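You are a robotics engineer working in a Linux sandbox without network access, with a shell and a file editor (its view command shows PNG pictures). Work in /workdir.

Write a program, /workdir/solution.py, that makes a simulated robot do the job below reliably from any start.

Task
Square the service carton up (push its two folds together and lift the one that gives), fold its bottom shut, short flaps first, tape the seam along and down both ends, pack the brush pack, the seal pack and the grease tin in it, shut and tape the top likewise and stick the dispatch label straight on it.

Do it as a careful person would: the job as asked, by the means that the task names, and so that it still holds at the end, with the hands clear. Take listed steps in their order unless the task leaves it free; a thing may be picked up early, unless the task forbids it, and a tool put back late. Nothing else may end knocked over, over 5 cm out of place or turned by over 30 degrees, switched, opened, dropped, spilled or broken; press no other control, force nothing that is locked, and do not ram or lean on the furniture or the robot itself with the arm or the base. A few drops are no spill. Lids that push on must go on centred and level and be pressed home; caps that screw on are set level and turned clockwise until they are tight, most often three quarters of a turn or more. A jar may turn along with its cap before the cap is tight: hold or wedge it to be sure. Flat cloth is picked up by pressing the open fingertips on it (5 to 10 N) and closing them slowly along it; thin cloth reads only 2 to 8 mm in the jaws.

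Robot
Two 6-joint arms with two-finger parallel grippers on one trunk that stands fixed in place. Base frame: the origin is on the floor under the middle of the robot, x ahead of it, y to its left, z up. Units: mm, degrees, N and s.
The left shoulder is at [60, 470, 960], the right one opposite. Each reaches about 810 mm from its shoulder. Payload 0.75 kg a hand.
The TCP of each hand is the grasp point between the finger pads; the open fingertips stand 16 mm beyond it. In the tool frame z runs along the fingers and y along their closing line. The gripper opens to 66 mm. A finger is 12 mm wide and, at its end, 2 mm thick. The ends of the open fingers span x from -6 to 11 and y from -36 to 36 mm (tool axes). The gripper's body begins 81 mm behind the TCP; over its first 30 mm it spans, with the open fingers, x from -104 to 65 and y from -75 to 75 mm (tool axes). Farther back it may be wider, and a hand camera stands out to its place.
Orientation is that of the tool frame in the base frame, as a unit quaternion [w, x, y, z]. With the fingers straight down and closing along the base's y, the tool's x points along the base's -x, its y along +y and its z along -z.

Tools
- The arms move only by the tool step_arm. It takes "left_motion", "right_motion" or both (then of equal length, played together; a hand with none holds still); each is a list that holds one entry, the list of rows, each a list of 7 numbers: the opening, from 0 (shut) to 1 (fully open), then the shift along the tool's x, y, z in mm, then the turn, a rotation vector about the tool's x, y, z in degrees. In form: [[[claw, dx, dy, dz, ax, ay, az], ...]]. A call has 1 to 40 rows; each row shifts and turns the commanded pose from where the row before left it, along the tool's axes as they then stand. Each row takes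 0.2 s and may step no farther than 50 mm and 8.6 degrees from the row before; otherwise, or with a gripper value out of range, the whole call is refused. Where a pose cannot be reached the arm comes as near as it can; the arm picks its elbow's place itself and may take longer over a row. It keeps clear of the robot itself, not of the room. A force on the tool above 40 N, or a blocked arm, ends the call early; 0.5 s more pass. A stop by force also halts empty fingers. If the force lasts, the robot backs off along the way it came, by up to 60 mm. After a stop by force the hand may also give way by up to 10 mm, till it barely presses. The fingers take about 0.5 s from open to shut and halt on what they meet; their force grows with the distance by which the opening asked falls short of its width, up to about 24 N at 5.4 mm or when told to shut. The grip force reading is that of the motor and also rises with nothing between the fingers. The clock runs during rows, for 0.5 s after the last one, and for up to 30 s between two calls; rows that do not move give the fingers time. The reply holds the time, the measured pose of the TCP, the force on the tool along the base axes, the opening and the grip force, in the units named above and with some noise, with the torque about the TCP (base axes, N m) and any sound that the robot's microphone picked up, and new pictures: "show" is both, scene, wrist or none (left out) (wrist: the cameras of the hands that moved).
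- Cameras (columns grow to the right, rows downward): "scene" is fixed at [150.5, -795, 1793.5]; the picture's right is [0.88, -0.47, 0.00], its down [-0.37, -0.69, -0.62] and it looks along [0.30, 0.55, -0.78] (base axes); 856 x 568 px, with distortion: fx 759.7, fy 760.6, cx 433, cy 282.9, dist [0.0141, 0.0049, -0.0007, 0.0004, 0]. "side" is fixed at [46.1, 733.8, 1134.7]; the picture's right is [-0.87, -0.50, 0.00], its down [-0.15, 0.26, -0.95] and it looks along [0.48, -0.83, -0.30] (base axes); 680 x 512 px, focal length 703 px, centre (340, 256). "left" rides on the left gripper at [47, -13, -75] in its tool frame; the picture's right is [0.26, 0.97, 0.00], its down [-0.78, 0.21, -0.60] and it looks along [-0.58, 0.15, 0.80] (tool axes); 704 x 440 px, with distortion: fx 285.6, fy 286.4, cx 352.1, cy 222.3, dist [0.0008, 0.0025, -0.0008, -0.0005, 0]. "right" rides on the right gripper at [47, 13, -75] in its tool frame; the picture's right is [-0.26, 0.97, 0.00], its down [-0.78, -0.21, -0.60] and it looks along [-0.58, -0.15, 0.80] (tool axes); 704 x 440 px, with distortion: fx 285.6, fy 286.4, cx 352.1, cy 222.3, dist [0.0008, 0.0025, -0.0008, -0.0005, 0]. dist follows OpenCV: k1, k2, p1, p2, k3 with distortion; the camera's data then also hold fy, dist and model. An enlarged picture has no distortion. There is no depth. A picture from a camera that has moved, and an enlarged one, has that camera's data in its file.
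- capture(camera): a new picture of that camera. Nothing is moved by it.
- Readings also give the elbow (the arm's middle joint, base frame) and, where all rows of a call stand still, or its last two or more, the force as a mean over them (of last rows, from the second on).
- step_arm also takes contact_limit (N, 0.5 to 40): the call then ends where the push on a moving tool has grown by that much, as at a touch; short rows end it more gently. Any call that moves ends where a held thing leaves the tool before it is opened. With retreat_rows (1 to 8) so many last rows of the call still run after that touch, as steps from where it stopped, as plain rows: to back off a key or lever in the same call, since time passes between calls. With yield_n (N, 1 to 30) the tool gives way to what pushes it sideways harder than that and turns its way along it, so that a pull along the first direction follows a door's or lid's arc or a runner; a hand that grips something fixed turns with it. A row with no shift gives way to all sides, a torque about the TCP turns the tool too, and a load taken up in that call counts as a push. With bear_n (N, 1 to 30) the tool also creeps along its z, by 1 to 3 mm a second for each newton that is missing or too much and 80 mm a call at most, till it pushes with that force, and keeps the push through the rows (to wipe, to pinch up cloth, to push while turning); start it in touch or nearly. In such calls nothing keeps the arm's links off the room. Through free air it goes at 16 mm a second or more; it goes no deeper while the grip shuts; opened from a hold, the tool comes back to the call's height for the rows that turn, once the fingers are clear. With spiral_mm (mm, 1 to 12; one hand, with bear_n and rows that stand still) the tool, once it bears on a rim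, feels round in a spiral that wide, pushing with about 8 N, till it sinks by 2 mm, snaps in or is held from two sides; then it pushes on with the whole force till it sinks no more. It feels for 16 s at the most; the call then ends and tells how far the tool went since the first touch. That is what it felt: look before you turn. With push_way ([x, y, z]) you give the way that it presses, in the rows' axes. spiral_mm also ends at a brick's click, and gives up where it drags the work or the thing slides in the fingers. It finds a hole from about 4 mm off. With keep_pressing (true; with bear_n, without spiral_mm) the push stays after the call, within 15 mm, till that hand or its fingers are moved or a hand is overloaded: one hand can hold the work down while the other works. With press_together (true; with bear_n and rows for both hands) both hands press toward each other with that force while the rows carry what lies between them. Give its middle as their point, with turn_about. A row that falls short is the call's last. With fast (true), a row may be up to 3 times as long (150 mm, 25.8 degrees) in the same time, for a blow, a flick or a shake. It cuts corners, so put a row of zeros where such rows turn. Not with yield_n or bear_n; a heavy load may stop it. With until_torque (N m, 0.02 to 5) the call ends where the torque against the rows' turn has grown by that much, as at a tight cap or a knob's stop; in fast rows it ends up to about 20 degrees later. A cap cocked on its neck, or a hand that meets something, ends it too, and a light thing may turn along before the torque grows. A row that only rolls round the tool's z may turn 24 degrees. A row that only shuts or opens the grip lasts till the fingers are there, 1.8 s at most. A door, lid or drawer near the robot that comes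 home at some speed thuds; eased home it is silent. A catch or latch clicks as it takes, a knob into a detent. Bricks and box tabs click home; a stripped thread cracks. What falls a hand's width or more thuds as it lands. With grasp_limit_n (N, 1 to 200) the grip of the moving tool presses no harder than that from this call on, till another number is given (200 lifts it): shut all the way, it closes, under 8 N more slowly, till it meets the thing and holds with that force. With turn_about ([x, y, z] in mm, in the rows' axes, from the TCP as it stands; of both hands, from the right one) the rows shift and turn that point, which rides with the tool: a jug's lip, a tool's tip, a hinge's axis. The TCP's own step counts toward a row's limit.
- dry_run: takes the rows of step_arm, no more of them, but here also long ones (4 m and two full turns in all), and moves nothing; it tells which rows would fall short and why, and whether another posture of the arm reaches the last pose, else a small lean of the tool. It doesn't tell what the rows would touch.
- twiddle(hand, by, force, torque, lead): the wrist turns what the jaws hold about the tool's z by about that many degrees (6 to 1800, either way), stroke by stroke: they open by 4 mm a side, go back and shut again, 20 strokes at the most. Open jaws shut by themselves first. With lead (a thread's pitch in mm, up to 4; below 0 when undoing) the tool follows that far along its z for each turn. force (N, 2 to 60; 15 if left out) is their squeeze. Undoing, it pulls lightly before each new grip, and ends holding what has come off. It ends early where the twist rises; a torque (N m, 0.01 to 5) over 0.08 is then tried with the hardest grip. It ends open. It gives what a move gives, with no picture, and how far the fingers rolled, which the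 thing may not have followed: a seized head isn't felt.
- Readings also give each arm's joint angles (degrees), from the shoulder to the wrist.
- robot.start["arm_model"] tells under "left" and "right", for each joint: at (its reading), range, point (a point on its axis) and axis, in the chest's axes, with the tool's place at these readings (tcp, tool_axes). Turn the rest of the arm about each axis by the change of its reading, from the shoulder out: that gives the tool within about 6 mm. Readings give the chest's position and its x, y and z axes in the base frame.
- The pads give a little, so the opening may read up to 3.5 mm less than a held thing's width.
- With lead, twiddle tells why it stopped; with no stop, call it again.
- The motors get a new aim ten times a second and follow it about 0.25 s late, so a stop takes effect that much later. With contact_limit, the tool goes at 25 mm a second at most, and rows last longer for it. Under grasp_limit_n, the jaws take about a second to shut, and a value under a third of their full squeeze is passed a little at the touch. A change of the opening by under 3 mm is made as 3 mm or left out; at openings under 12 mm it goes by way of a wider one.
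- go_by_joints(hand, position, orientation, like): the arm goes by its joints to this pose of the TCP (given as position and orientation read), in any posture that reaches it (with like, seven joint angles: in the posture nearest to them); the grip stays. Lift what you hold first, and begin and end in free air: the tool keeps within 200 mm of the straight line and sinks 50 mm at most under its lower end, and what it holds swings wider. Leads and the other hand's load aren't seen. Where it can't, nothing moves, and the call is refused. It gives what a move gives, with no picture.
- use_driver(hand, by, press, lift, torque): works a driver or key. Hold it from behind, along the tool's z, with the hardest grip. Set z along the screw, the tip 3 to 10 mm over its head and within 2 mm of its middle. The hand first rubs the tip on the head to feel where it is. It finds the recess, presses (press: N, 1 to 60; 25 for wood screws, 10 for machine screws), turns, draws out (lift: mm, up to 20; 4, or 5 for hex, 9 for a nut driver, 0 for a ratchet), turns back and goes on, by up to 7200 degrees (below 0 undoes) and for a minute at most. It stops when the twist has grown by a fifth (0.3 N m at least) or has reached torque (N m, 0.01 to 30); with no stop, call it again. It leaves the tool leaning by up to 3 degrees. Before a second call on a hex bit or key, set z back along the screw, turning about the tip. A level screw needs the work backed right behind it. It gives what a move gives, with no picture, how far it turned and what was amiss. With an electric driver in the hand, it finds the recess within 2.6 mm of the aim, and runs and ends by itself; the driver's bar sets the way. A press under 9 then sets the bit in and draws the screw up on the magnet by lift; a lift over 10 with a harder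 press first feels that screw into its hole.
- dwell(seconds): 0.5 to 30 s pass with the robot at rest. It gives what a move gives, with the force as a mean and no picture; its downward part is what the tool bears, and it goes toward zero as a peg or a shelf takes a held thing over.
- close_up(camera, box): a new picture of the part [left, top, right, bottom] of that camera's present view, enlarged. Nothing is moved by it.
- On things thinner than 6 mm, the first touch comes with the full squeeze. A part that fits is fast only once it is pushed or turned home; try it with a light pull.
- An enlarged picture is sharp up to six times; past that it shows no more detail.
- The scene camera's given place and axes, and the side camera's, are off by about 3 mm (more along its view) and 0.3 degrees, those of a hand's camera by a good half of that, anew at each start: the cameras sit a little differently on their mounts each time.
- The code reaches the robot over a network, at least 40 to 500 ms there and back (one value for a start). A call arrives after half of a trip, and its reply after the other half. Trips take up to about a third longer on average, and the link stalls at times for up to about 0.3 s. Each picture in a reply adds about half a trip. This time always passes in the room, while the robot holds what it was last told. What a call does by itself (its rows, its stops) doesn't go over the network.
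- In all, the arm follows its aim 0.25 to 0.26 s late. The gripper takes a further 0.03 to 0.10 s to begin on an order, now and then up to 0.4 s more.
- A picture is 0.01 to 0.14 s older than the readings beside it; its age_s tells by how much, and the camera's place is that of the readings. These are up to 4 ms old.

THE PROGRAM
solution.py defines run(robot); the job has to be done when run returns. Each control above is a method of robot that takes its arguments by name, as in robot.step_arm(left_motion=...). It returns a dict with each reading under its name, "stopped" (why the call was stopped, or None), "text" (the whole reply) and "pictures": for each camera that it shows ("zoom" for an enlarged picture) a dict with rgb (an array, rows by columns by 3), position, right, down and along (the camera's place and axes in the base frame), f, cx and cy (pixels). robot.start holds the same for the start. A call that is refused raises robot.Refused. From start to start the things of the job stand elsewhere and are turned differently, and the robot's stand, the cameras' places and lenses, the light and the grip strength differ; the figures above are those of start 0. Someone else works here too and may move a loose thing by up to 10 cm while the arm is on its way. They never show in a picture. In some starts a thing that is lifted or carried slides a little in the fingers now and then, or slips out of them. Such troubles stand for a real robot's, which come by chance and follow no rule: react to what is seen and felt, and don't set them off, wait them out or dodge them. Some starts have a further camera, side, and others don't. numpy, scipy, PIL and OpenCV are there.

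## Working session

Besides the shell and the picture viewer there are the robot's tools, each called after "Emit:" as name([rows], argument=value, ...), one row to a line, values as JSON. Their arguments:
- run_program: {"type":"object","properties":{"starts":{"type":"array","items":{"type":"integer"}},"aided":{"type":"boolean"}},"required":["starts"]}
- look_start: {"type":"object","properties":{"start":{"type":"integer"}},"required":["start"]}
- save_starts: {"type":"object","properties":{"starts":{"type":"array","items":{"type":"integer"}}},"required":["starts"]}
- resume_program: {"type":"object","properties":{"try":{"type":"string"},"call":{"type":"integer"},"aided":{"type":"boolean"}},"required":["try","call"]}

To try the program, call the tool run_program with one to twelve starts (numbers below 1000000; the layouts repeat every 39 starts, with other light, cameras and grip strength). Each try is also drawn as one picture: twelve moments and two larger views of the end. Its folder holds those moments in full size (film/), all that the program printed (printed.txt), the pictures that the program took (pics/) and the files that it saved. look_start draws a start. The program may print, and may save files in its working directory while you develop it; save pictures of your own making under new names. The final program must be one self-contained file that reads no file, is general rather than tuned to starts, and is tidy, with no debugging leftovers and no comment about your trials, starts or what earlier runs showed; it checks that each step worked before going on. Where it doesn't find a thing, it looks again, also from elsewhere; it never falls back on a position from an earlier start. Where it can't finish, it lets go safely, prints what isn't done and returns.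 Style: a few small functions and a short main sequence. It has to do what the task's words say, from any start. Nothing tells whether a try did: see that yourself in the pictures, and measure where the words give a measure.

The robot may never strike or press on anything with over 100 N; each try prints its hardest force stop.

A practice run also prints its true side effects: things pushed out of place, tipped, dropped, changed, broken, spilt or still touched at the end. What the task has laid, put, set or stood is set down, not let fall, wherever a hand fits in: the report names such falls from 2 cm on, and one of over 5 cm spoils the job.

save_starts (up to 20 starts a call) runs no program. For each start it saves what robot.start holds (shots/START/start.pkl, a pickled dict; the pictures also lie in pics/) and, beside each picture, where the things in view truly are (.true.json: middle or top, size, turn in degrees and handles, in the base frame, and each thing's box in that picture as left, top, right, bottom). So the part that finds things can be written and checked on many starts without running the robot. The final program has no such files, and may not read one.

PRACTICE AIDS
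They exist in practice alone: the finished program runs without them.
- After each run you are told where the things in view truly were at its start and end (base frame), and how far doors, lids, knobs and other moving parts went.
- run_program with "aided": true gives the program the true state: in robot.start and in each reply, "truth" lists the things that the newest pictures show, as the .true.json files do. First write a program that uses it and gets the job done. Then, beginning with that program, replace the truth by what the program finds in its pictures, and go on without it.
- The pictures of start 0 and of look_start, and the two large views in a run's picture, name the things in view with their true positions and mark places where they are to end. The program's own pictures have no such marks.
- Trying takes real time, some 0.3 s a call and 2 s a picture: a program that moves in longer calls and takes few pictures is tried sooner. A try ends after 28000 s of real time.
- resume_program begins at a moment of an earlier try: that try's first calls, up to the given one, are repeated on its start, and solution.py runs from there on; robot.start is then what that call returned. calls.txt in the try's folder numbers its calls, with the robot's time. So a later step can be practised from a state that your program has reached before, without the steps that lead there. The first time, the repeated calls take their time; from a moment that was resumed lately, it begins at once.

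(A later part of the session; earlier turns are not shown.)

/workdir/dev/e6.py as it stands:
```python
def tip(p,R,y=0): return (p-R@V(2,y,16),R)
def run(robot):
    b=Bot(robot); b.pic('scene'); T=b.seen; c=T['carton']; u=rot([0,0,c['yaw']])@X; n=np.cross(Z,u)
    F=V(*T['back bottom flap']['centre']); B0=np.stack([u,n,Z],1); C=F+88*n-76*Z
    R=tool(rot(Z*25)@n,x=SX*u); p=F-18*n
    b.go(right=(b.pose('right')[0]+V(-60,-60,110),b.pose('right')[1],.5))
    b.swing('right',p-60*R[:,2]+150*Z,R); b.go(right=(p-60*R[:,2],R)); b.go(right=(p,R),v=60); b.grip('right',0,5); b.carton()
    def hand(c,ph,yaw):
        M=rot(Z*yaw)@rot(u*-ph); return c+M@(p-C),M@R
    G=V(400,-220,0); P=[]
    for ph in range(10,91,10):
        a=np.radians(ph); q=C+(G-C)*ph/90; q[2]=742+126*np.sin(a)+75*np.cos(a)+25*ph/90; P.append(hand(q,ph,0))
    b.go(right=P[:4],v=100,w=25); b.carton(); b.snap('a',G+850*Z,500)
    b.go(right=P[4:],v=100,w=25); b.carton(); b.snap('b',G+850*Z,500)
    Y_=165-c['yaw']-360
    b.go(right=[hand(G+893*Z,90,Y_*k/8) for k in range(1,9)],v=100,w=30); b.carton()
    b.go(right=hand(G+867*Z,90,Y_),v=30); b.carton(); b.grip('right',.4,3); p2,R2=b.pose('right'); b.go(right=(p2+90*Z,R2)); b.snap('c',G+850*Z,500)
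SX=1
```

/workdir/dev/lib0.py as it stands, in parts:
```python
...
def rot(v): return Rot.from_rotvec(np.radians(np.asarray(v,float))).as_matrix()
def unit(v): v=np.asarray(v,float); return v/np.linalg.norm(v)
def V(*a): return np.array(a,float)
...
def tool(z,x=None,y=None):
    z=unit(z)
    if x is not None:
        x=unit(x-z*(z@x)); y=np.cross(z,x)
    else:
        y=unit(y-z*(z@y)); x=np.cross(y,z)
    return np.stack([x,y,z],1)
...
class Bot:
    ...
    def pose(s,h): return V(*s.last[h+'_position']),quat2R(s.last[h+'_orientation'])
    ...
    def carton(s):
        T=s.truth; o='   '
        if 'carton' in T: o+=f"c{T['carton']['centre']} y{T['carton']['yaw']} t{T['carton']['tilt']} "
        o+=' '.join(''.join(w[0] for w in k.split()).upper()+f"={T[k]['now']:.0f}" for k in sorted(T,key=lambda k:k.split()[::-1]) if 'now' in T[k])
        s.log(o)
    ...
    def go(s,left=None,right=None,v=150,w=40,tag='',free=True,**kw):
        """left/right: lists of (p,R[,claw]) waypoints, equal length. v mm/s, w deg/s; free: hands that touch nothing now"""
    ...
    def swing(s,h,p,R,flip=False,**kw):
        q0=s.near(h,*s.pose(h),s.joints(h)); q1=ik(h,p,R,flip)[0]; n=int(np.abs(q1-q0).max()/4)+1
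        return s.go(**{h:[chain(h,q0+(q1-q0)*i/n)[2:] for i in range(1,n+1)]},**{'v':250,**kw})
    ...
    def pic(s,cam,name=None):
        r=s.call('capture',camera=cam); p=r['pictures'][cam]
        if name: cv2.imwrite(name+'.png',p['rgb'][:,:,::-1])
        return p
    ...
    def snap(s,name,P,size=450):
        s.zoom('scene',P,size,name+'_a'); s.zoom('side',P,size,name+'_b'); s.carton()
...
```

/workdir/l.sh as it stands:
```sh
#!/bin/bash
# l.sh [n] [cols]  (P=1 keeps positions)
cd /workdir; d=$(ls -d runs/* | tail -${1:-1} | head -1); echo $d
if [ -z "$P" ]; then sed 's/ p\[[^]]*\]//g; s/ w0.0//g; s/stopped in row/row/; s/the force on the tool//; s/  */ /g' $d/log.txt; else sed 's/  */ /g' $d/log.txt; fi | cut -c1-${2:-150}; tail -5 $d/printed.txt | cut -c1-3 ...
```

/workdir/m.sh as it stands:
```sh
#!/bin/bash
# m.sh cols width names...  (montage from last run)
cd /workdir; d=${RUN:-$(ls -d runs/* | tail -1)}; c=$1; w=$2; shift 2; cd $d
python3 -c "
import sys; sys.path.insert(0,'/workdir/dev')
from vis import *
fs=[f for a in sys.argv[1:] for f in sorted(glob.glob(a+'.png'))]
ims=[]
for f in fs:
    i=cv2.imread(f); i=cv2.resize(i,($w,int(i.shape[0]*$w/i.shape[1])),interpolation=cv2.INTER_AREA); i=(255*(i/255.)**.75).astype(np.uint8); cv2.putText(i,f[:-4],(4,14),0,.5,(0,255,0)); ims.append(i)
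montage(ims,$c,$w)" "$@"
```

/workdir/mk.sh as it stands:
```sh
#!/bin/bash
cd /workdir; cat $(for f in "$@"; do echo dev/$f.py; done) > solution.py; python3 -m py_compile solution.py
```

Emit:
resume_program(try="026_start1", call=30, aided=true)

```text
start 1: the program ran to its end; ended at 86 s after 20 calls; force stops 0; side effects: none; picture: runs/028_start1/film.png
truly, at the start (base frame, mm): service carton middle [435.0, -66.0, 742.0], turned -100.0 degrees; brush pack middle [335.0, 120.0, 755.0], turned 16.0 degrees; service carton inside top [391.0, -59.0, 818.0], turned -100.0 degrees; seal pack middle [433.0, 399.0, 753.0], turned -142.0 degrees; grease tin middle [553.0, 334.0, 757.0], turned 23.0 degrees; dispatch label middle [525.0, 218.0, 815.0], turned -91.0 degrees; label feeder middle [551.0, 217.0, 777.0], turned -91.0 degrees; service carton front bottom flap middle [348.0, -51.0, 742.0], turned to 0.0 degrees (shut 90.0, open 0.0); service carton back bottom flap middle [322.0, -199.0, 751.0], turned to 0.0 degrees (shut 90.0, open 0.0); service carton left bottom flap middle [358.0, -17.0, 748.0], turned to 0.0 degrees (shut 90.0, open 0.0); service carton back wall middle [410.0, -214.0, 751.0], turned to 178.0 degrees (shut 90.0, open 0.0); service carton left wall middle [441.0, -32.0, 748.0], turned to 2.0 degrees (shut 90.0, open 0.0); service carton right bottom flap middle [320.0, -234.0, 744.0], turned to -0.0 degrees (shut 90.0, open 0.0); service carton right wall middle [404.0, -249.0, 744.0], turned to 2.0 degrees (shut 90.0, open 0.0); service carton front top flap middle [523.0, -81.0, 742.0], turned to 0.0 degrees (shut 90.0, open 0.0); service carton left top flap middle [525.0, -46.0, 748.0], turned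 to 0.0 degrees (shut 90.0, open 0.0)
truly, at the end (base frame, mm): service carton middle [435.0, -93.0, 742.0], turned -99.0 degrees; brush pack middle [335.0, 120.0, 755.0], turned 16.0 degrees; seal pack middle [433.0, 399.0, 753.0], turned -142.0 degrees; grease tin middle [553.0, 334.0, 757.0], turned 23.0 degrees; dispatch label middle [525.0, 218.0, 815.0], turned -91.0 degrees; service carton left wall middle [450.0, 7.0, 818.0], turned to 82.2 degrees (shut 90.0, open 0.0); service carton left bottom flap middle [366.0, 20.0, 818.0], turned to 0.0 degrees (shut 90.0, open 0.0); label feeder middle [551.0, 217.0, 777.0], turned -91.0 degrees; service carton left top flap middle [534.0, -6.0, 818.0], turned to 0.0 degrees (shut 90.0, open 0.0); service carton back wall middle [432.0, -113.0, 894.0], turned to 97.8 degrees (shut 90.0, open 0.0); service carton right wall middle [416.0, -214.0, 818.0], turned to 82.2 degrees (shut 90.0, open 0.0); service carton back bottom flap middle [344.0, -100.0, 894.0], turned to 0.0 degrees (shut 90.0, open 0.0); service carton right bottom flap middle [332.0, -201.0, 818.0], turned to -0.0 degrees (shut 90.0, open 0.0); service carton back top flap middle [519.0, -127.0, 894.0], turned to 0.0 degrees (shut 90.0, open 0.0); service carton right top flap middle [500.0, -227.0, 818.0], turned to -0.0 degrees (shut 90.0, open 0.0); service carton front bottom flap middle [347.0, -80.0, 742.0], turned to 0.3 degrees (shut 90.0, open 0.0)
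truly, parts that move: service carton front bottom flap turns from 90 (shut) to 0 (open) degrees: 0 at the start, 0 to 0.3 on the way, 0.3 at the end; service carton back bottom flap turns from 90 (shut) to 0 (open) degrees: 0 at the start, 0 to 0 on the way, 0 at the end; service carton left bottom flap turns from 90 (shut) to 0 (open) degrees: 0 at the start, 0 to 0 on the way, 0 at the end; service carton back wall turns from 90 (shut) to 0 (open) degrees: 178 at the start, 97.8 to 178 on the way, 97.8 at the end; service carton left wall turns from 90 (shut) to 0 (open) degrees: 2 at the start, 2 to 82.2 on the way, 82.2 at the end; service carton right bottom flap turns from 90 (shut) to 0 (open) degrees: -0 at the start, -0 to -0 on the way, -0 at the end; service carton right wall turns from 90 (shut) to 0 (open) degrees: 2 at the start, 2 to 82.2 on the way, 82.2 at the end; service carton front top flap turns from 90 (shut) to 0 (open) degrees: 0 at the start, 0 to 0.1 on the way, 0.1 at the end
```

```bash
cd /workdir; ./l.sh 1 170; ./m.sh 3 520 '?_a' '?_b'
```

```text
runs/028_start1
#2 t58 R e[-0.8 -1.4 6.1] r1.2 F[ 0.6 0.7 -4.4] w32.9
#3 t66 R e[ 0.2 0.5 -1. ] r1.0 F[0.9 1.2 3.5] w32.9
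#4 t68 R e[ 0.2 3.5 15.4] r0.6 F[-0.6 -4.1 4. ] w32.9 STOP right hand out of reach, approached as far as the arm can: row 6 (row 6: the arm would meet the robot's body; 
#5 t68 R e[-57.5 -12.9 15.4] r0.6 F[-0.3 -4. 3.5] w32.9 STOP right hand out of reach, approached as far as the arm can: row 1 (row 1: the arm would meet the robot's body;
#6 grip t70 R e[0.2 0.3 0.3] r0.5 F[-1.2 -4.3 4.2]
 c[435.0, -93.0, 742.0] y-99.0 t0 BBF=0 FBF=0 LBF=0 RBF=-0 BTF=0 LTF=0 RTF=-0 BW=98 LW=82 RW=82
#7 t73 R e[-0.2 1.3 -5.2] r0.5 F[-0.3 0.8 -4.1]
 c[435.0, -93.0, 742.0] y-99.0 t0 BBF=0 FBF=0 LBF=0 RBF=-0 BTF=0 LTF=0 RTF=-0 BW=98 LW=82 RW=82
 c[435.0, -93.0, 742.0] y-99.0 t0 BBF=0 FBF=0 LBF=0 RBF=-0 BTF=0 LTF=0 RTF=-0 BW=98 LW=82 RW=82
#12 t77 R e[-1.1 -1.1 -1.7] r0.9 F[-8.5 -2.8 -2.6]
 c[435.0, -93.0, 742.0] y-99.0 t0 BBF=0 LBF=0 RBF=-0 BTF=0 FTF=0 LTF=0 RTF=-0 BW=98 LW=82 RW=82
 c[435.0, -93.0, 742.0] y-99.0 t0 BBF=0 LBF=0 RBF=-0 BTF=0 FTF=0 LTF=0 RTF=-0 BW=98 LW=82 RW=82
#15 t81 R e[0.1 1. 0.4] r0.1 F[-3.4 -4.7 -2.4]
 c[435.0, -93.0, 742.0] y-99.0 t0 BBF=0 LBF=0 RBF=-0 BTF=0 LTF=0 RTF=-0 BW=98 LW=82 RW=82
#16 t83 R e[-0. -0.1 -0.3] r0.1 F[-1.1 1.5 3.4]
 c[435.0, -93.0, 742.0] y-99.0 t0 BBF=0 LBF=0 RBF=-0 BTF=0 LTF=0 RTF=-0 BW=98 LW=82 RW=82
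#17 grip t84 R e[-0.3 -1.2 -1.9] r0.2 F[-0.1 1.2 3.1] w25.9
#18 t86 R e[-0.6 0.3 1.2] r0.4 F[ 0.3 1.2 -4.6] w25.9
 c[435.0, -93.0, 742.0] y-99.0 t0 BBF=0 FBF=0 LBF=0 RBF=-0 BTF=0 LTF=0 RTF=-0 BW=98 LW=82 RW=82
```

View /tmp/m.png

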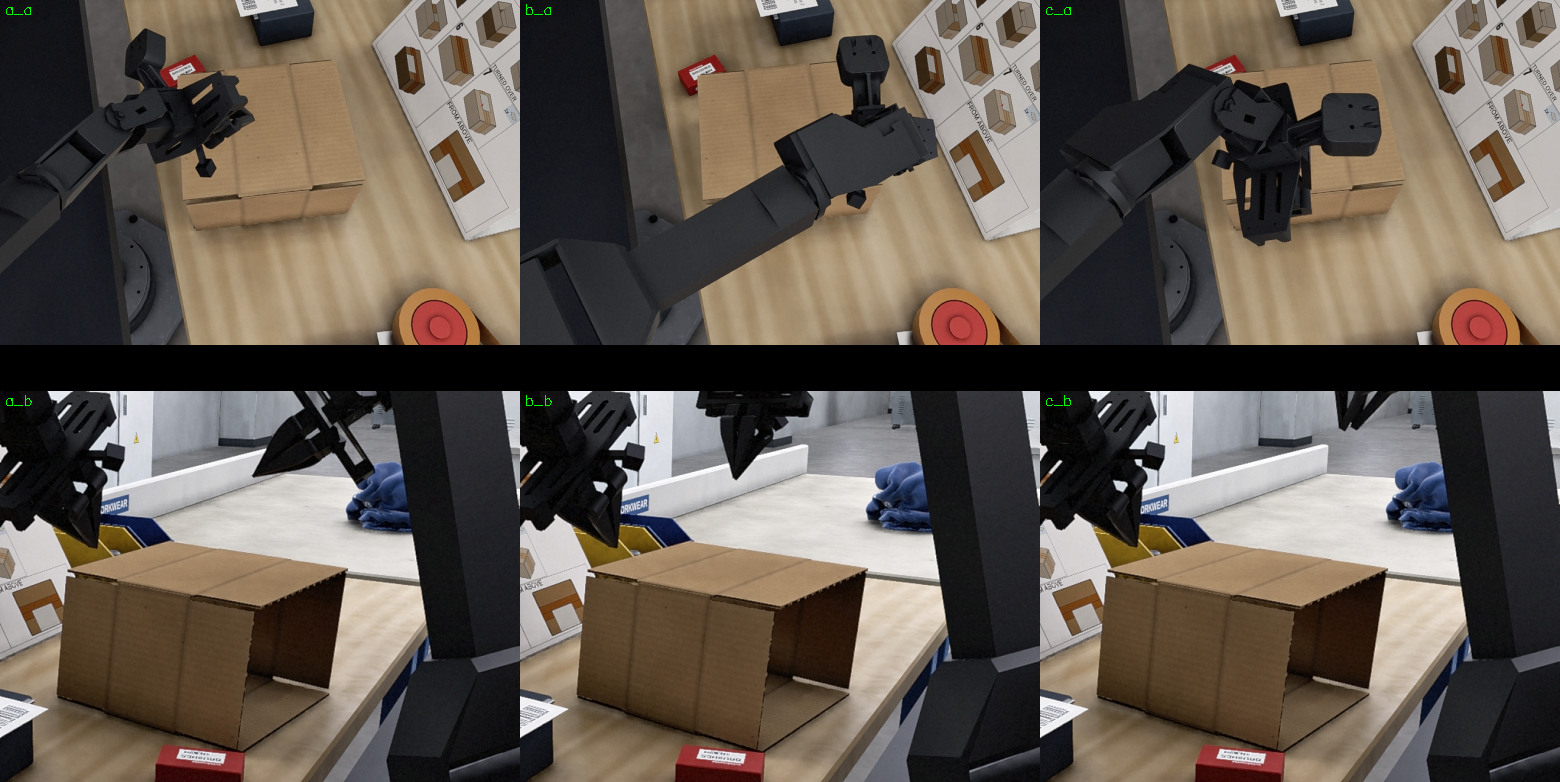

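```bash
cd /workdir; python3 - <<'E'
s=open('dev/e6.py').read()
s=s.replace("R=tool(rot(Z*25)@n,x=SX*u); p=F-18*n","R=rot(u*-25)@tool(rot(Z*25)@n,x=SX*u); p=F-13*n+23*Z")
s=s.replace("b.swing('right',p-60*R[:,2]+150*Z,R); b.go(right=(p-60*R[:,2],R)); b.go(right=(p,R),v=60)","q=p-23*Z-5*n; b.swing('right',q-45*n+150*Z,R); b.go(right=(q-45*n,R)); b.go(right=[(q,R),(p,R)],v=60)")
s=s.replace("742+126*np.sin(a)+75*np.cos(a)+25*ph/90; P.append(hand(q,ph,0))","742+126*np.sin(a)+75*np.cos(a)+25*ph/90; P.append(hand(q,ph,0))")
s=s.replace("M=rot(Z*yaw)@rot(u*-ph); return c+M@(p-C),M@R","M=rot(Z*yaw)@rot(u*-ph); k=ph/90; return c+M@(p+k*(F-18*n-p)-C),M@rot(u*25*k)@R")
s=s.replace(",.5))",",.6))")
open('dev/e6.py','w').write(s)
E
./mk.sh lib0 e6
```

```text
(no output)
```

Emit:
resume_program(try="026_start1", call=30, aided=true)

```text
start 1: the program ran to its end; ended at 86 s after 20 calls; force stops 0; side effects: none; picture: runs/029_start1/film.png
truly, at the start (base frame, mm): service carton middle [435.0, -66.0, 742.0], turned -100.0 degrees; brush pack middle [335.0, 120.0, 755.0], turned 16.0 degrees; service carton inside top [391.0, -59.0, 818.0], turned -100.0 degrees; seal pack middle [433.0, 399.0, 753.0], turned -142.0 degrees; grease tin middle [553.0, 334.0, 757.0], turned 23.0 degrees; dispatch label middle [525.0, 218.0, 815.0], turned -91.0 degrees; label feeder middle [551.0, 217.0, 777.0], turned -91.0 degrees; service carton front bottom flap middle [348.0, -51.0, 742.0], turned to 0.0 degrees (shut 90.0, open 0.0); service carton back bottom flap middle [322.0, -199.0, 751.0], turned to 0.0 degrees (shut 90.0, open 0.0); service carton left bottom flap middle [358.0, -17.0, 748.0], turned to 0.0 degrees (shut 90.0, open 0.0);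 service carton back wall middle [410.0, -214.0, 751.0], turned to 178.0 degrees (shut 90.0, open 0.0); service carton left wall middle [441.0, -32.0, 748.0], turned to 2.0 degrees (shut 90.0, open 0.0); service carton right bottom flap middle [320.0, -234.0, 744.0], turned to -0.0 degrees (shut 90.0, open 0.0); service carton right wall middle [404.0, -249.0, 744.0], turned to 2.0 degrees (shut 90.0, open 0.0); service carton front top flap middle [523.0, -81.0, 742.0], turned to 0.0 degrees (shut 90.0, open 0.0); service carton left top flap middle [525.0, -46.0, 748.0], turned to 0.0 degrees (shut 90.0, open 0.0)
truly, at the end (base frame, mm): service carton middle [467.0, -167.0, 866.0], turned 165.0 degrees; brush pack middle [335.0, 120.0, 755.0], turned 16.0 degrees; service carton inside top [447.0, -242.0, 911.0], turned 165.0 degrees; seal pack middle [433.0, 399.0, 753.0], turned -142.0 degrees; grease tin middle [553.0, 334.0, 757.0], turned 23.0 degrees; dispatch label middle [525.0, 218.0, 815.0], turned -91.0 degrees; service carton back bottom flap middle [389.0, -300.0, 955.0], turned to -0.5 degrees (shut 90.0, open 0.0); service carton right bottom flap middle [321.0, -204.0, 951.0], turned to -0.0 degrees (shut 90.0, open 0.0); service carton front bottom flap middle [467.0, -168.0, 955.0], turned to 0.3 degrees (shut 90.0, open 0.0); service carton left bottom flap middle [536.0, -264.0, 951.0], turned to 0.0 degrees (shut 90.0, open 0.0); service carton back wall middle [389.0, -300.0, 866.0], turned to 105.8 degrees (shut 90.0, open 0.0); service carton right wall middle [321.0, -204.0, 866.0], turned to 74.2 degrees (shut 90.0, open 0.0); label feeder middle [551.0, 217.0, 777.0], turned -91.0 degrees; service carton left wall middle [536.0,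 -264.0, 866.0], turned to 74.2 degrees (shut 90.0, open 0.0); service carton back top flap middle [389.0, -300.0, 778.0], turned to 0.0 degrees (shut 90.0, open 0.0); service carton right top flap middle [321.0, -203.0, 782.0], turned to -0.0 degrees (shut 90.0, open 0.0)
truly, parts that move: service carton front bottom flap turns from 90 (shut) to 0 (open) degrees: 0 at the start, 0 to 0.3 on the way, 0.3 at the end; service carton back bottom flap turns from 90 (shut) to 0 (open) degrees: 0 at the start, -15.1 to 0 on the way, -0.5 at the end; service carton left bottom flap turns from 90 (shut) to 0 (open) degrees: 0 at the start, 0 to 0 on the way, 0 at the end; service carton back wall turns from 90 (shut) to 0 (open) degrees: 178 at the start, 97.8 to 178 on the way, 105.8 at the end; service carton left wall turns from 90 (shut) to 0 (open) degrees: 2 at the start, 2 to 82.2 on the way, 74.2 at the end; service carton right bottom flap turns from 90 (shut) to 0 (open) degrees: -0 at the start, -0 to -0 on the way, -0 at the end; service carton right wall turns from 90 (shut) to 0 (open) degrees: 2 at the start, 2 to 82.2 on the way, 74.2 at the end; service carton front top flap turns from 90 (shut) to 0 (open) degrees: 0 at the start, 0 to 0 on the way, 0 at the end
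```

```bash
cd /workdir; ./l.sh 1 170; ./m.sh 3 520 '?_a' '?_b'
```

```text
runs/029_start1
#2 t58 R e[-1.1 -1.7 6. ] r1.4 F[ 0.5 0.7 -4.4] w40.0
#3 t65 R e[-1.7 1.7 -2.3] r0.6 F[0.2 1.2 3.6] w40.0
#4 t67 R e[ 3.4 -0.9 0.5] r0.5 F[0. 2.4 3.1] w40.0
#5 t68 R e[-1.4 0.6 -1.7] r0.5 F[-1.3 -0.7 -5.2] w40.0
#6 grip t70 R e[0. 1.5 3.4] r0.5 F[-0.8 -1.4 -2.2] w3.8
 c[436.0, -90.0, 745.0] y-100.0 t4 BBF=-15 FBF=0 LBF=0 RBF=-0 BTF=0 LTF=0 RTF=-0 BW=100 LW=80 RW=80
#7 t73 R e[-1.6 -3.2 -6.9] r1.0 F[ 0.8 0.2 -6. ] w2.5
 c[355.0, -100.0, 840.0] y-100.0 t52 BBF=-4 FBF=0 LBF=0 RBF=-0 BTF=0 RTF=-0 BW=108 LW=72 RW=72
 c[354.0, -100.0, 841.0] y-100.0 t52 BBF=-4 FBF=0 LBF=0 RBF=-0 BTF=0 RTF=-0 BW=108 LW=72 RW=72
#12 t76 R e[-0.2 0.6 0.9] r0.6 F[-7.5 -4. -4.1] w2.5
 c[341.0, -155.0, 890.0] y-99.0 t87 BBF=-4 FBF=0 LBF=0 RBF=-0 BTF=0 LTF=0 RTF=-0 BW=106 LW=74 RW=74
 c[341.0, -155.0, 890.0] y-99.0 t87 BBF=-4 FBF=0 LBF=0 RBF=-0 BTF=0 LTF=0 RTF=-0 BW=106 LW=74 RW=74
#15 t80 R e[-1. 1.2 -0.7] r0.4 F[-5. -5.1 -3. ] w2.5
 c[463.0, -171.0, 875.0] y164.0 t86 BBF=-4 FBF=0 LBF=0 RBF=-0 BTF=0 RTF=-0 BW=106 LW=74 RW=74
#16 t82 R e[ 1.5 -0.7 3.3] r0.7 F[-1.7 0.8 11. ] w2.5
 c[468.0, -167.0, 866.0] y165.0 t90 BBF=-0 FBF=0 LBF=0 RBF=-0 BTF=0 RTF=-0 BW=106 LW=74 RW=74
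#17 grip t84 R e[ 0.9 -0.3 3.1] r0.5 F[-0.2 1.7 0.4] w26.6
#18 t86 R e[-0.2 -0.4 -2.7] r0.5 F[-0.7 0.5 -4.2] w26.6
 c[467.0, -167.0, 866.0] y165.0 t90 BBF=-0 FBF=0 LBF=0 RBF=-0 BTF=0 RTF=-0 BW=106 LW=74 RW=74
```

View /tmp/m.png

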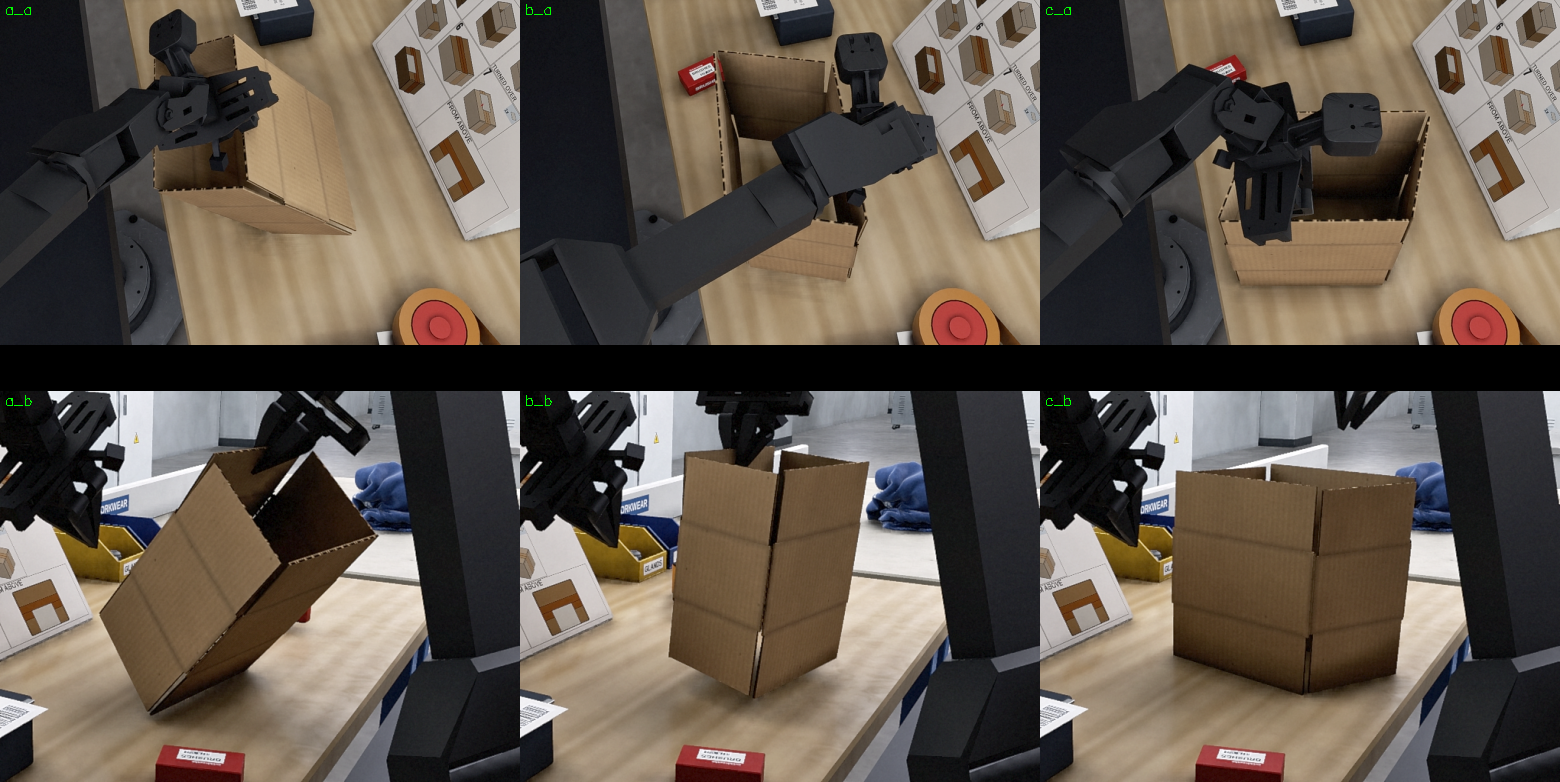

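```bash
cd /workdir
tail -3 runs/029_start1/calls.txt; cat > dev/e7.py <<'E'
def tip(p,R,y=0): return (p-R@V(2,y,16),R)
def run(robot):
    b=Bot(robot); b.pic('scene'); T=b.seen
    def flap(name,steps):
        b.pic('scene'); T=b.seen; W=V(*T[name+' wall']['centre']); O=V(*T[{'left':'right','right':'left'}[name]+' wall']['centre']); a=unit(T[name+' bottom flap']['axis']); e=np.cross(a,Z); e*=np.sign(e@(O-W)); H=W+46.5*Z+1.5*e
        s=a*np.sign(-a[1]); R=tool(-Z*np.cos(.2)-s*np.sin(.2),x=s)
        P=lambda r,ph,off=6:(*tip(H+rot(np.cross(Z,e)*ph)@(r*Z-off*e)-5*s,R),0)
        b.go(right=[(P(110,0)[0]+30*Z,R,0),P(90,0,10)],v=120)
        last=0
        for m in steps:
            path=[(r,ph) for r,ph in[(72,0),(62,15),(55,30),(50,45),(48,60),(46,75),(45,90),(45,105),(45,120),(45,135),(45,150)] if last-45<=ph<=m]
            b.go(right=[P(*p) for p in path],v=40,tag=f'{name}{m}'); b.carton()
            if m==steps[-1]: b.snap(name[0],W+60*Z,350)
            b.go(right=[P(r+5,ph,10) for r,ph in path[::-1] if ph>m-80]+[P(75,max(m-85,-5),14)],v=60,free=False); b.carton(); last=m-40
        b.go(right=(b.pose('right')[0]+110*Z,R))
    flap('right',[45,90,120,150]); flap('left',[135]); b.snap('z',V(428,-234,900),400)
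E
./mk.sh lib0 e7
```

```text
48 85.8 s step_arm
49 85.9 s close_up
50 86.1 s close_up
```

Emit:
resume_program(try="029_start1", call=48, aided=true)

```text
start 1: the program ran to its end; ended at 135 s after 25 calls; force stops 0; side effects: none; picture: runs/030_start1/film.png
truly, at the start (base frame, mm): service carton middle [435.0, -66.0, 742.0], turned -100.0 degrees; brush pack middle [335.0, 120.0, 755.0], turned 16.0 degrees; service carton inside top [391.0, -59.0, 818.0], turned -100.0 degrees; seal pack middle [433.0, 399.0, 753.0], turned -142.0 degrees; grease tin middle [553.0, 334.0, 757.0], turned 23.0 degrees; dispatch label middle [525.0, 218.0, 815.0], turned -91.0 degrees; label feeder middle [551.0, 217.0, 777.0], turned -91.0 degrees; service carton front bottom flap middle [348.0, -51.0, 742.0], turned to 0.0 degrees (shut 90.0, open 0.0); service carton back bottom flap middle [322.0, -199.0, 751.0], turned to 0.0 degrees (shut 90.0, open 0.0); service carton left bottom flap middle [358.0, -17.0, 748.0], turned to 0.0 degrees (shut 90.0, open 0.0); service carton back wall middle [410.0, -214.0, 751.0], turned to 178.0 degrees (shut 90.0, open 0.0); service carton left wall middle [441.0, -32.0, 748.0], turned to 2.0 degrees (shut 90.0, open 0.0); service carton right bottom flap middle [320.0, -234.0, 744.0], turned to -0.0 degrees (shut 90.0, open 0.0); service carton right wall middle [404.0, -249.0, 744.0], turned to 2.0 degrees (shut 90.0, open 0.0); service carton front top flap middle [523.0, -81.0, 742.0], turned to 0.0 degrees (shut 90.0, open 0.0); service carton left top flap middle [525.0, -46.0, 748.0], turned to 0.0 degrees (shut 90.0, open 0.0)
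truly, at the end (base frame, mm): service carton middle [455.0, -164.0, 866.0], turned 172.0 degrees; brush pack middle [335.0, 120.0, 755.0], turned 16.0 degrees; service carton inside top [445.0, -240.0, 911.0], turned 172.0 degrees; seal pack middle [433.0, 399.0, 753.0], turned -142.0 degrees; grease tin middle [553.0, 334.0, 757.0], turned 23.0 degrees; dispatch label middle [525.0, 218.0, 815.0], turned -91.0 degrees; service carton left bottom flap middle [534.0, -250.0, 951.0], turned to 1.5 degrees (shut 90.0, open 0.0); service carton front bottom flap middle [455.0, -164.0, 955.0], turned to 0.3 degrees (shut 90.0, open 0.0); service carton back bottom flap middle [394.0, -307.0, 955.0], turned to -3.0 degrees (shut 90.0, open 0.0); service carton left wall middle [535.0, -251.0, 866.0], turned to 74.1 degrees (shut 90.0, open 0.0); label feeder middle [551.0, 217.0, 777.0], turned -91.0 degrees; service carton right bottom flap middle [320.0, -221.0, 951.0], turned to 9.7 degrees (shut 90.0, open 0.0); service carton back wall middle [394.0, -305.0, 866.0], turned to 105.9 degrees (shut 90.0, open 0.0); service carton left top flap middle [535.0, -251.0, 782.0], turned to 0.0 degrees (shut 90.0, open 0.0); service carton right wall middle [314.0, -219.0, 866.0], turned to 74.1 degrees (shut 90.0, open 0.0); service carton front top flap middle [455.0, -165.0, 778.0], turned to 0.7 degrees (shut 90.0, open 0.0)
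truly, parts that move: service carton front bottom flap turns from 90 (shut) to 0 (open) degrees: 0 at the start, 0 to 0.3 on the way, 0.3 at the end; service carton back bottom flap turns from 90 (shut) to 0 (open) degrees: 0 at the start, -15.1 to 0 on the way, -3 at the end; service carton left bottom flap turns from 90 (shut) to 0 (open) degrees: 0 at the start, -0.7 to 1.5 on the way, 1.5 at the end; service carton back wall turns from 90 (shut) to 0 (open) degrees: 178 at the start, 97.8 to 178 on the way, 105.9 at the end; service carton left wall turns from 90 (shut) to 0 (open) degrees: 2 at the start, 2 to 82.2 on the way, 74.1 at the end; service carton right bottom flap turns from 90 (shut) to 0 (open) degrees: -0 at the start, -0 to 25.1 on the way, 9.7 at the end; service carton right wall turns from 90 (shut) to 0 (open) degrees: 2 at the start, 2 to 82.2 on the way, 74.1 at the end; service carton front top flap turns from 90 (shut) to 0 (open) degrees: 0 at the start, 0 to 8.8 on the way, 0.7 at the end
```

```bash
cd /workdir; ./l.sh 1 170; ./m.sh 3 520 '?_a' '?_b'
```

```text
runs/030_start1
#3 t90 R e[-0.2 -0.6 8.9] r1.1 F[0.9 0.4 3.2]
#4 right45 t93 R e[-0.2 1. -0.1] r0.1 F[0.2 1.9 3.8]
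 c[498.0, -181.0, 866.0] y168.0 t90 BBF=-3 FBF=0 LBF=0 RBF=9 BTF=0 FTF=1 RTF=-0 BW=105 RW=75
#5 t95 R e[ 1.3 -0.4 -0.2] r0.3 F[6.1 4.8 1.7]
 c[498.0, -182.0, 866.0] y168.0 t90 BBF=-3 FBF=0 LBF=0 RBF=8 BTF=0 FTF=1 RTF=-0 BW=105 RW=75
#6 right90 t99 R e[-0.7 0. -1. ] r0.3 F[0.7 1.7 3.4]
 c[518.0, -191.0, 866.0] y170.0 t90 BBF=-3 FBF=0 LBF=0 RBF=9 BTF=0 FTF=1 RTF=-0 BW=105 RW=75
#7 t102 R e[ 0.6 -0.4 -0.2] r0.3 F[-0.1 -0.4 -3.9]
 c[520.0, -192.0, 866.0] y170.0 t90 BBF=-3 FBF=0 LBF=0 RBF=8 BTF=0 FTF=1 RTF=-0 BW=105 RW=75
#8 right120 t106 R e[3.8 3.6 8.6] r1.8 F[ 4. 0.8 19.9]
 c[521.0, -189.0, 866.0] y170.0 t90 BBF=-3 FBF=0 LBF=0 RBF=8 BTF=-2 FTF=4 RTF=-0 BW=105 RW=75
#9 t110 R e[-0.4 0.8 -0.9] r0.4 F[-0.1 -0.6 -4.7]
 c[524.0, -193.0, 866.0] y170.0 t90 BBF=-3 FBF=0 LBF=0 RBF=8 BTF=-1 FTF=1 RTF=-0 BW=106 RW=74
#10 right150 t114 R e[ 7.3 8. 22.2] r4.6 F[ 2.8 4.7 37.5]
 c[508.0, -176.0, 879.0] y171.0 t88 BBF=-5 FBF=0 LBF=0 RBF=25 BTF=-8 FTF=9 RTF=-0 BW=106 LW=74 RW=74
 c[508.0, -176.0, 879.0] y171.0 t88 BBF=-5 FBF=0 LBF=0 RBF=25 BTF=-8 FTF=9 RTF=-0 BW=106 LW=74 RW=74
#15 t118 R e[0.6 0.1 0.3] r0.4 F[-1.7 0.8 -4.6]
 c[524.0, -194.0, 866.0] y170.0 t90 BBF=-3 FBF=0 LBF=0 RBF=10 BTF=-1 FTF=2 RTF=-0 BW=105 RW=75
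#16 t120 R e[ 0.4 -1.5 -2.3] r0.5 F[-1.4 -1.8 -3.8]
 !! limit right [ 15.7 54.1 11.3 9.1 106.9 -46.3]
#18 t122 R e[-36.1 8.6 48.1] r1.0 F[-7.2 -1.9 -2.2] STOP right hand out of reach, approached as far as the arm can: row 9 (row 9: the arm is stretched; short by 5.0 mm
 !! limit right [ 17.1 45.6 20.4 9.2 106.5 -44.3]
#19 left135 t129 R e[ 5.1 1.3 18.9] r2.6 F[-7.1 -2.8 17.5]
 c[463.0, -166.0, 869.0] y172.0 t90 BBF=-3 FBF=0 LBF=-1 BTF=-2 FTF=2 LTF=0 BW=106 LW=74
 c[463.0, -166.0, 870.0] y172.0 t90 BBF=-3 FBF=0 LBF=-1 BTF=-2 FTF=2 LTF=0 BW=106 LW=74
#22 t132 R e[ 0.6 -1.2 -10.2] r1.1 F[-0.3 -0.6 -4.1]
 c[455.0, -164.0, 866.0] y172.0 t90 BBF=-3 FBF=0 LBF=2 RBF=10 BTF=-0 FTF=1 LTF=0 BW=106 LW=74
 !! limit right [ 19.8 45.3 13.6 8.8 112.8 -41.5]
#23 t134 R e[-1.5 0.5 5.9] r0.9 F[-3.7 -1.7 0.1]
 c[455.0, -164.0, 866.0] y172.0 t90 BBF=-3 FBF=0 LBF=2 RBF=10 FTF=1 LTF=0 BW=106 LW=74 RW=74
```

View /tmp/m.png

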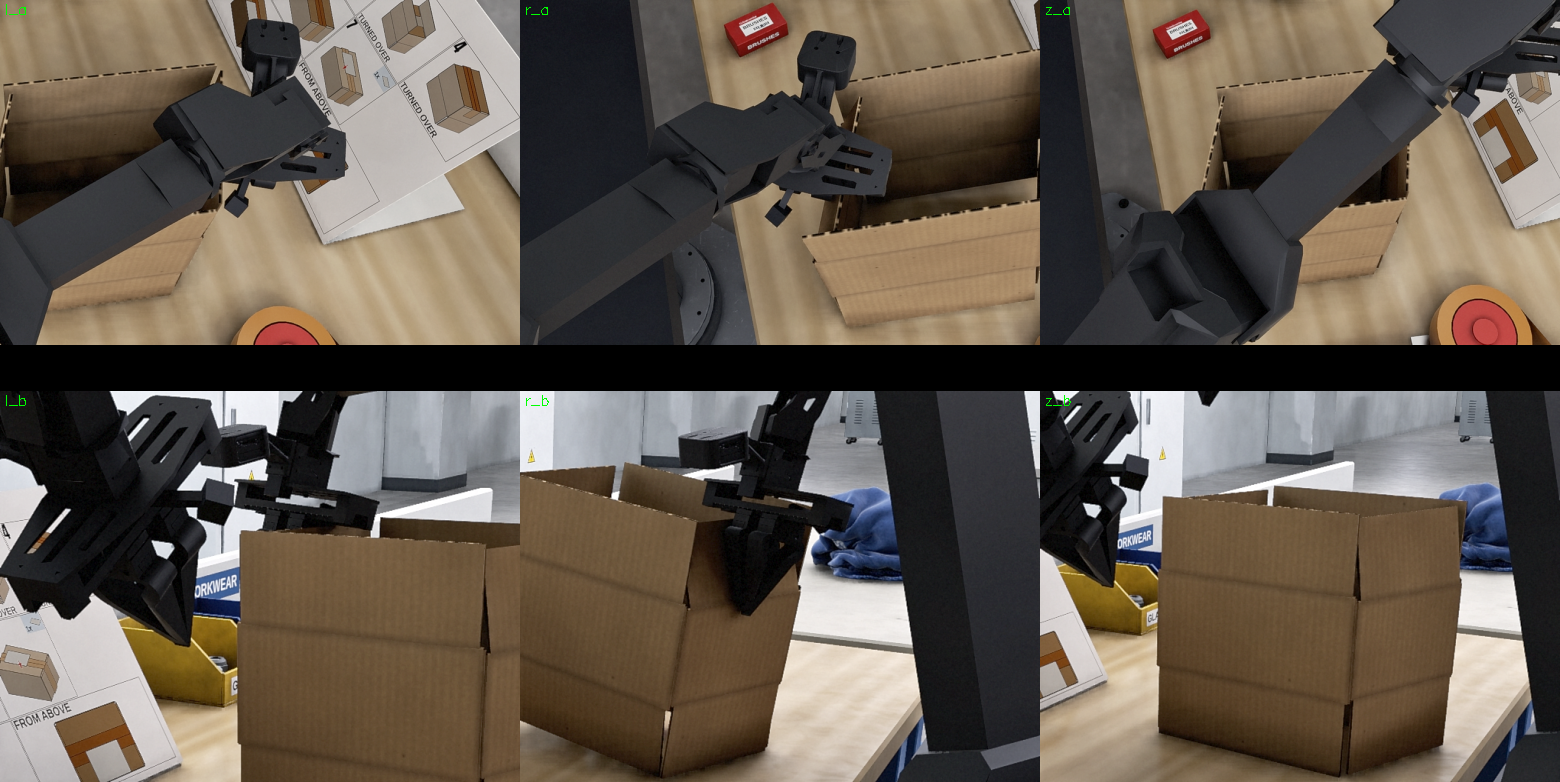

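```bash
cd /workdir
cat > dev/e7.py <<'E'
def tip(p,R,y=0): return (p-R@V(2,y,16),R)
def aim(az,tilt): return rot(Z*az)@V(np.sin(np.radians(tilt)),0,-np.cos(np.radians(tilt)))
def run(robot):
    b=Bot(robot); b.pic('scene'); T=b.seen
    u=rot(Z*165)@X; E=V(*T['front bottom flap']['centre'])+37*Z+55*u
    z=aim(-85,58); RL=tool(z,y=Z); w=14
    if RL[0,0]>0: RL=tool(z,y=-Z)
    sg=np.sign(RL[2,1]); L=lambda dz,back=0:(E+dz*Z-RL@V(2,sg*w/2,16-10+back),RL,w/66)
    b.swing('left',L(50,40)[0],RL); b.go(left=[L(8,30),L(8)],v=60); b.go(left=L(-20),v=25,contact_limit=12); b.carton()
    p,R=b.pose('left'); b.go(left=[(p-4*Z,R)]*2,free=False); b.carton(); b.snap('h',E,250)
    def flap(name,steps):
        b.pic('scene'); T=b.seen; W=V(*T[name+' wall']['centre']); O=V(*T[{'left':'right','right':'left'}[name]+' wall']['centre']); a=unit(T[name+' bottom flap']['axis']); e=np.cross(a,Z); e*=np.sign(e@(O-W)); H=W+46.5*Z+1.5*e
        s=a*np.sign(-a[1]); R=tool(-Z*np.cos(.2)-s*np.sin(.2),x=s)
        P=lambda r,ph,off=6:(*tip(H+rot(np.cross(Z,e)*ph)@(r*Z-off*e)+22*s,R),0)
        b.go(right=[(P(110,0)[0]+30*Z,R,0),P(90,0,10)],v=120)
        last=0
        for m in steps:
            path=[(r,ph) for r,ph in[(72,0),(62,15),(55,30),(50,45),(48,60),(46,75),(45,90),(45,105),(45,120),(45,135),(45,150)] if last-45<=ph<=m]
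            b.go(right=[P(*p) for p in path],v=40,tag=f'{name}{m}'); b.carton()
            if m==steps[-1]: b.snap(name[0],W+60*Z,350)
            b.go(right=[P(r+5,ph,10) for r,ph in path[::-1] if ph>m-80]+[P(75,max(m-85,-5),14)],v=60,free=False); b.carton(); last=m-40
        b.go(right=(b.pose('right')[0]+110*Z,R))
    flap('right',[45,90,120]); flap('left',[90,135]); b.snap('z',V(428,-234,900),400)
E
./mk.sh lib0 e7
```

```text
(no output)
```

Emit:
resume_program(try="029_start1", call=48, aided=true)

```text
start 1: the program ran to its end; ended at 142 s after 31 calls; force stops 0; side effects: sk carton front bottom is still touched; picture: runs/031_start1/film.png
truly, at the start (base frame, mm): service carton middle [435.0, -66.0, 742.0], turned -100.0 degrees; brush pack middle [335.0, 120.0, 755.0], turned 16.0 degrees; service carton inside top [391.0, -59.0, 818.0], turned -100.0 degrees; seal pack middle [433.0, 399.0, 753.0], turned -142.0 degrees; grease tin middle [553.0, 334.0, 757.0], turned 23.0 degrees; dispatch label middle [525.0, 218.0, 815.0], turned -91.0 degrees; label feeder middle [551.0, 217.0, 777.0], turned -91.0 degrees; service carton front bottom flap middle [348.0, -51.0, 742.0], turned to 0.0 degrees (shut 90.0, open 0.0); service carton back bottom flap middle [322.0, -199.0, 751.0], turned to 0.0 degrees (shut 90.0, open 0.0); service carton left bottom flap middle [358.0, -17.0, 748.0], turned to 0.0 degrees (shut 90.0, open 0.0); service carton back wall middle [410.0, -214.0, 751.0], turned to 178.0 degrees (shut 90.0, open 0.0); service carton left wall middle [441.0, -32.0, 748.0], turned to 2.0 degrees (shut 90.0, open 0.0); service carton right bottom flap middle [320.0, -234.0, 744.0], turned to -0.0 degrees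 (shut 90.0, open 0.0); service carton right wall middle [404.0, -249.0, 744.0], turned to 2.0 degrees (shut 90.0, open 0.0); service carton front top flap middle [523.0, -81.0, 742.0], turned to 0.0 degrees (shut 90.0, open 0.0); service carton left top flap middle [525.0, -46.0, 748.0], turned to 0.0 degrees (shut 90.0, open 0.0)
truly, at the end (base frame, mm): service carton middle [459.0, -172.0, 866.0], turned 172.0 degrees; brush pack middle [335.0, 120.0, 755.0], turned 16.0 degrees; service carton inside top [448.0, -247.0, 912.0], turned 172.0 degrees; seal pack middle [433.0, 399.0, 753.0], turned -142.0 degrees; grease tin middle [553.0, 334.0, 757.0], turned 23.0 degrees; dispatch label middle [525.0, 218.0, 815.0], turned -91.0 degrees; service carton front bottom flap middle [460.0, -170.0, 955.0], turned to -1.0 degrees (shut 90.0, open 0.0); service carton right bottom flap middle [316.0, -223.0, 952.0], turned to 7.2 degrees (shut 90.0, open 0.0); service carton left bottom flap middle [531.0, -254.0, 952.0], turned to 1.4 degrees (shut 90.0, open 0.0); service carton back bottom flap middle [384.0, -306.0, 957.0], turned to -3.0 degrees (shut 90.0, open 0.0); service carton right wall middle [311.0, -222.0, 867.0], turned to 68.3 degrees (shut 90.0, open 0.0); service carton left wall middle [532.0, -255.0, 867.0], turned to 68.3 degrees (shut 90.0, open 0.0); service carton back wall middle [384.0, -305.0, 868.0], turned to 111.7 degrees (shut 90.0, open 0.0); service carton front top flap middle [459.0, -174.0, 778.0], turned to 1.1 degrees (shut 90.0, open 0.0); service carton right top flap middle [311.0, -223.0, 782.0], turned to -0.0 degrees (shut 90.0, open 0.0); service carton left top flap middle [533.0, -257.0, 782.0], turned to -1.0 degrees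 (shut 90.0, open 0.0)
truly, parts that move: service carton front bottom flap turns from 90 (shut) to 0 (open) degrees: 0 at the start, -2.3 to 2.5 on the way, -1 at the end; service carton back bottom flap turns from 90 (shut) to 0 (open) degrees: 0 at the start, -3.7 to 0 on the way, -3 at the end; service carton left bottom flap turns from 90 (shut) to 0 (open) degrees: 0 at the start, 0 to 5.1 on the way, 1.4 at the end; service carton back wall turns from 90 (shut) to 0 (open) degrees: 178 at the start, 79.1 to 178 on the way, 111.7 at the end; service carton left wall turns from 90 (shut) to 0 (open) degrees: 2 at the start, 2 to 100.9 on the way, 68.3 at the end; service carton right bottom flap turns from 90 (shut) to 0 (open) degrees: -0 at the start, -0 to 24.8 on the way, 7.2 at the end; service carton right wall turns from 90 (shut) to 0 (open) degrees: 2 at the start, 2 to 100.9 on the way, 68.3 at the end; service carton front top flap turns from 90 (shut) to 0 (open) degrees: 0 at the start, -1.2 to 4.9 on the way, 1.1 at the end
```

```bash
cd /workdir; ./l.sh 1 150; ./m.sh 4 400 '?_a' '?_b'
```

```text
runs/031_start1
#2 t90 L e[-1.5 -0.7 -0.1] r0.6 F[-7.4 10.8 -2.7]
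#3 t92 L e[ 1.1 0. -1.9] r0.5 F[-9.3 12.1 -1.3] w14.0
#4 t94 L e[-0.4 -4.2 21.4] r1.8 F[-2.9 3.2 2.3] w15.3 STOP row 6 (left hand): changed by as much as was asked; the commanded pose now li
 c[457.0, -171.0, 866.0] y169.0 t90 BBF=-0 FBF=2 LBF=0 RBF=-0 FTF=1 LTF=0 RTF=-0 BW=106 LW=74 RW=74
#5 t96 L e[-0.1 -0.7 3.8] r0.7 F[ 6. -5.8 6.8] w15.5
 c[457.0, -171.0, 866.0] y169.0 t90 BBF=-0 FBF=2 LBF=0 RBF=-0 FTF=0 LTF=0 RTF=-0 BW=106 LW=74 RW=74
 c[457.0, -171.0, 866.0] y169.0 t90 BBF=-0 FBF=2 LBF=0 RBF=-0 FTF=0 LTF=0 RTF=-0 BW=106 LW=74 RW=74
#11 t100 R e[ 0. 0.2 -1.7] r0.4 F[ 1.2 -0.1 4.3]
#12 right45 t103 R e[-1.2 1.9 1.4] r0.5 F[-0.9 1.6 6.6]
 c[457.0, -172.0, 866.0] y169.0 t90 BBF=-3 FBF=2 LBF=0 RBF=24 BTF=1 FTF=-0 RTF=-0 BW=97 LW=83 RW=83
#13 t106 R e[ 1.7 -0.5 0.2] r0.8 F[5.3 4.6 2.1]
 c[457.0, -173.0, 866.0] y169.0 t90 BBF=-3 FBF=1 LBF=0 RBF=9 BTF=1 FTF=-1 RTF=-0 BW=92 LW=88 RW=88
#14 right90 t109 R e[-3.6 2.8 1.1] r0.9 F[-2.5 2.2 9.4]
 c[457.0, -174.0, 866.0] y169.0 t90 BBF=-3 FBF=-1 LBF=0 RBF=25 BTF=1 FTF=-1 RTF=-0 BW=83 LW=97 RW=97
#15 t112 R e[-0.5 -0.7 -0.2] r0.7 F[ 0.7 0.5 -4.6]
 c[458.0, -175.0, 866.0] y169.0 t90 BBF=-3 FBF=-1 LBF=0 RBF=10 BTF=1 FTF=-1 RTF=-0 BW=86 LW=94 RW=94
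#16 right120 t117 R e[ 4.8 5.3 13.3] r2.9 F[-3.4 0.1 30.7]
 c[460.0, -172.0, 866.0] y170.0 t90 BBF=-3 FBF=-2 LBF=0 RBF=23 BTF=-2 FTF=1 RTF=-0 BW=79 LW=101 RW=101
 c[460.0, -172.0, 866.0] y170.0 t90 BBF=-3 FBF=-2 LBF=0 RBF=23 BTF=-2 FTF=1 RTF=-0 BW=79 LW=101 RW=101
#19 t120 R e[-0.4 0.8 -1. ] r0.2 F[ 0.5 1. -4.9]
 c[460.0, -173.0, 866.0] y170.0 t90 BBF=-3 FBF=-2 LBF=0 RBF=10 BTF=-1 FTF=-0 RTF=-0 BW=94 LW=86 RW=86
#20 t122 R e[ 0.3 -0.2 -1.6] r0.2 F[-4.5 -3.1 -4.4]
#22 t125 R e[ 1.8 0. -4.1] r1.0 F[12.1 4.1 4.1]
#23 left90 t129 R e[-0.2 0.2 1.5] r0.6 F[ 3.2 -0.4 3.6]
 c[460.0, -172.0, 866.0] y170.0 t90 BBF=-4 FBF=-2 LBF=5 RBF=8 BTF=-1 FTF=0 LTF=0 BW=131 LW=49 RW=49
#24 t132 R e[-1.5 -1.2 2.5] r0.5 F[-11.2 -3.2 -3.8]
 c[460.0, -172.0, 866.0] y170.0 t90 BBF=-3 FBF=-2 LBF=2 RBF=8 FTF=0 LTF=0 RTF=-0 BW=112 LW=68 RW=68
#25 left135 t137 R e[ 1.5 6.7 21.2] r2.2 F[-14.5 -4.3 19. ]
 c[461.0, -167.0, 866.0] y172.0 t90 BBF=-3 FBF=0 LBF=2 RBF=7 BTF=-2 FTF=5 LTF=-1 BW=130 LW=50 RW=50
 c[461.0, -167.0, 866.0] y172.0 t90 BBF=-3 FBF=0 LBF=2 RBF=7 BTF=-2 FTF=5 LTF=-1 BW=130 LW=50 RW=50
#28 t141 R e[ 1.3 0.9 -3.1] r0.4 F[ 0.6 -0.8 -4.4]
 c[459.0, -172.0, 866.0] y172.0 t89 BBF=-3 FBF=-1 LBF=2 RBF=7 FTF=1 LTF=-1 RTF=-0 BW=125 LW=55 RW=55
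#29 t142 R e[-2.5 0.7 3.1] r0.5 F[-9.8 -4.2 -5.8]
 c[459.0, -172.0, 866.0] y172.0 t89 BBF=-3 FBF=-1 LBF=1 RBF=7 FTF=1 LTF=-1 RTF=-0 BW=112 LW=68 RW=68
```

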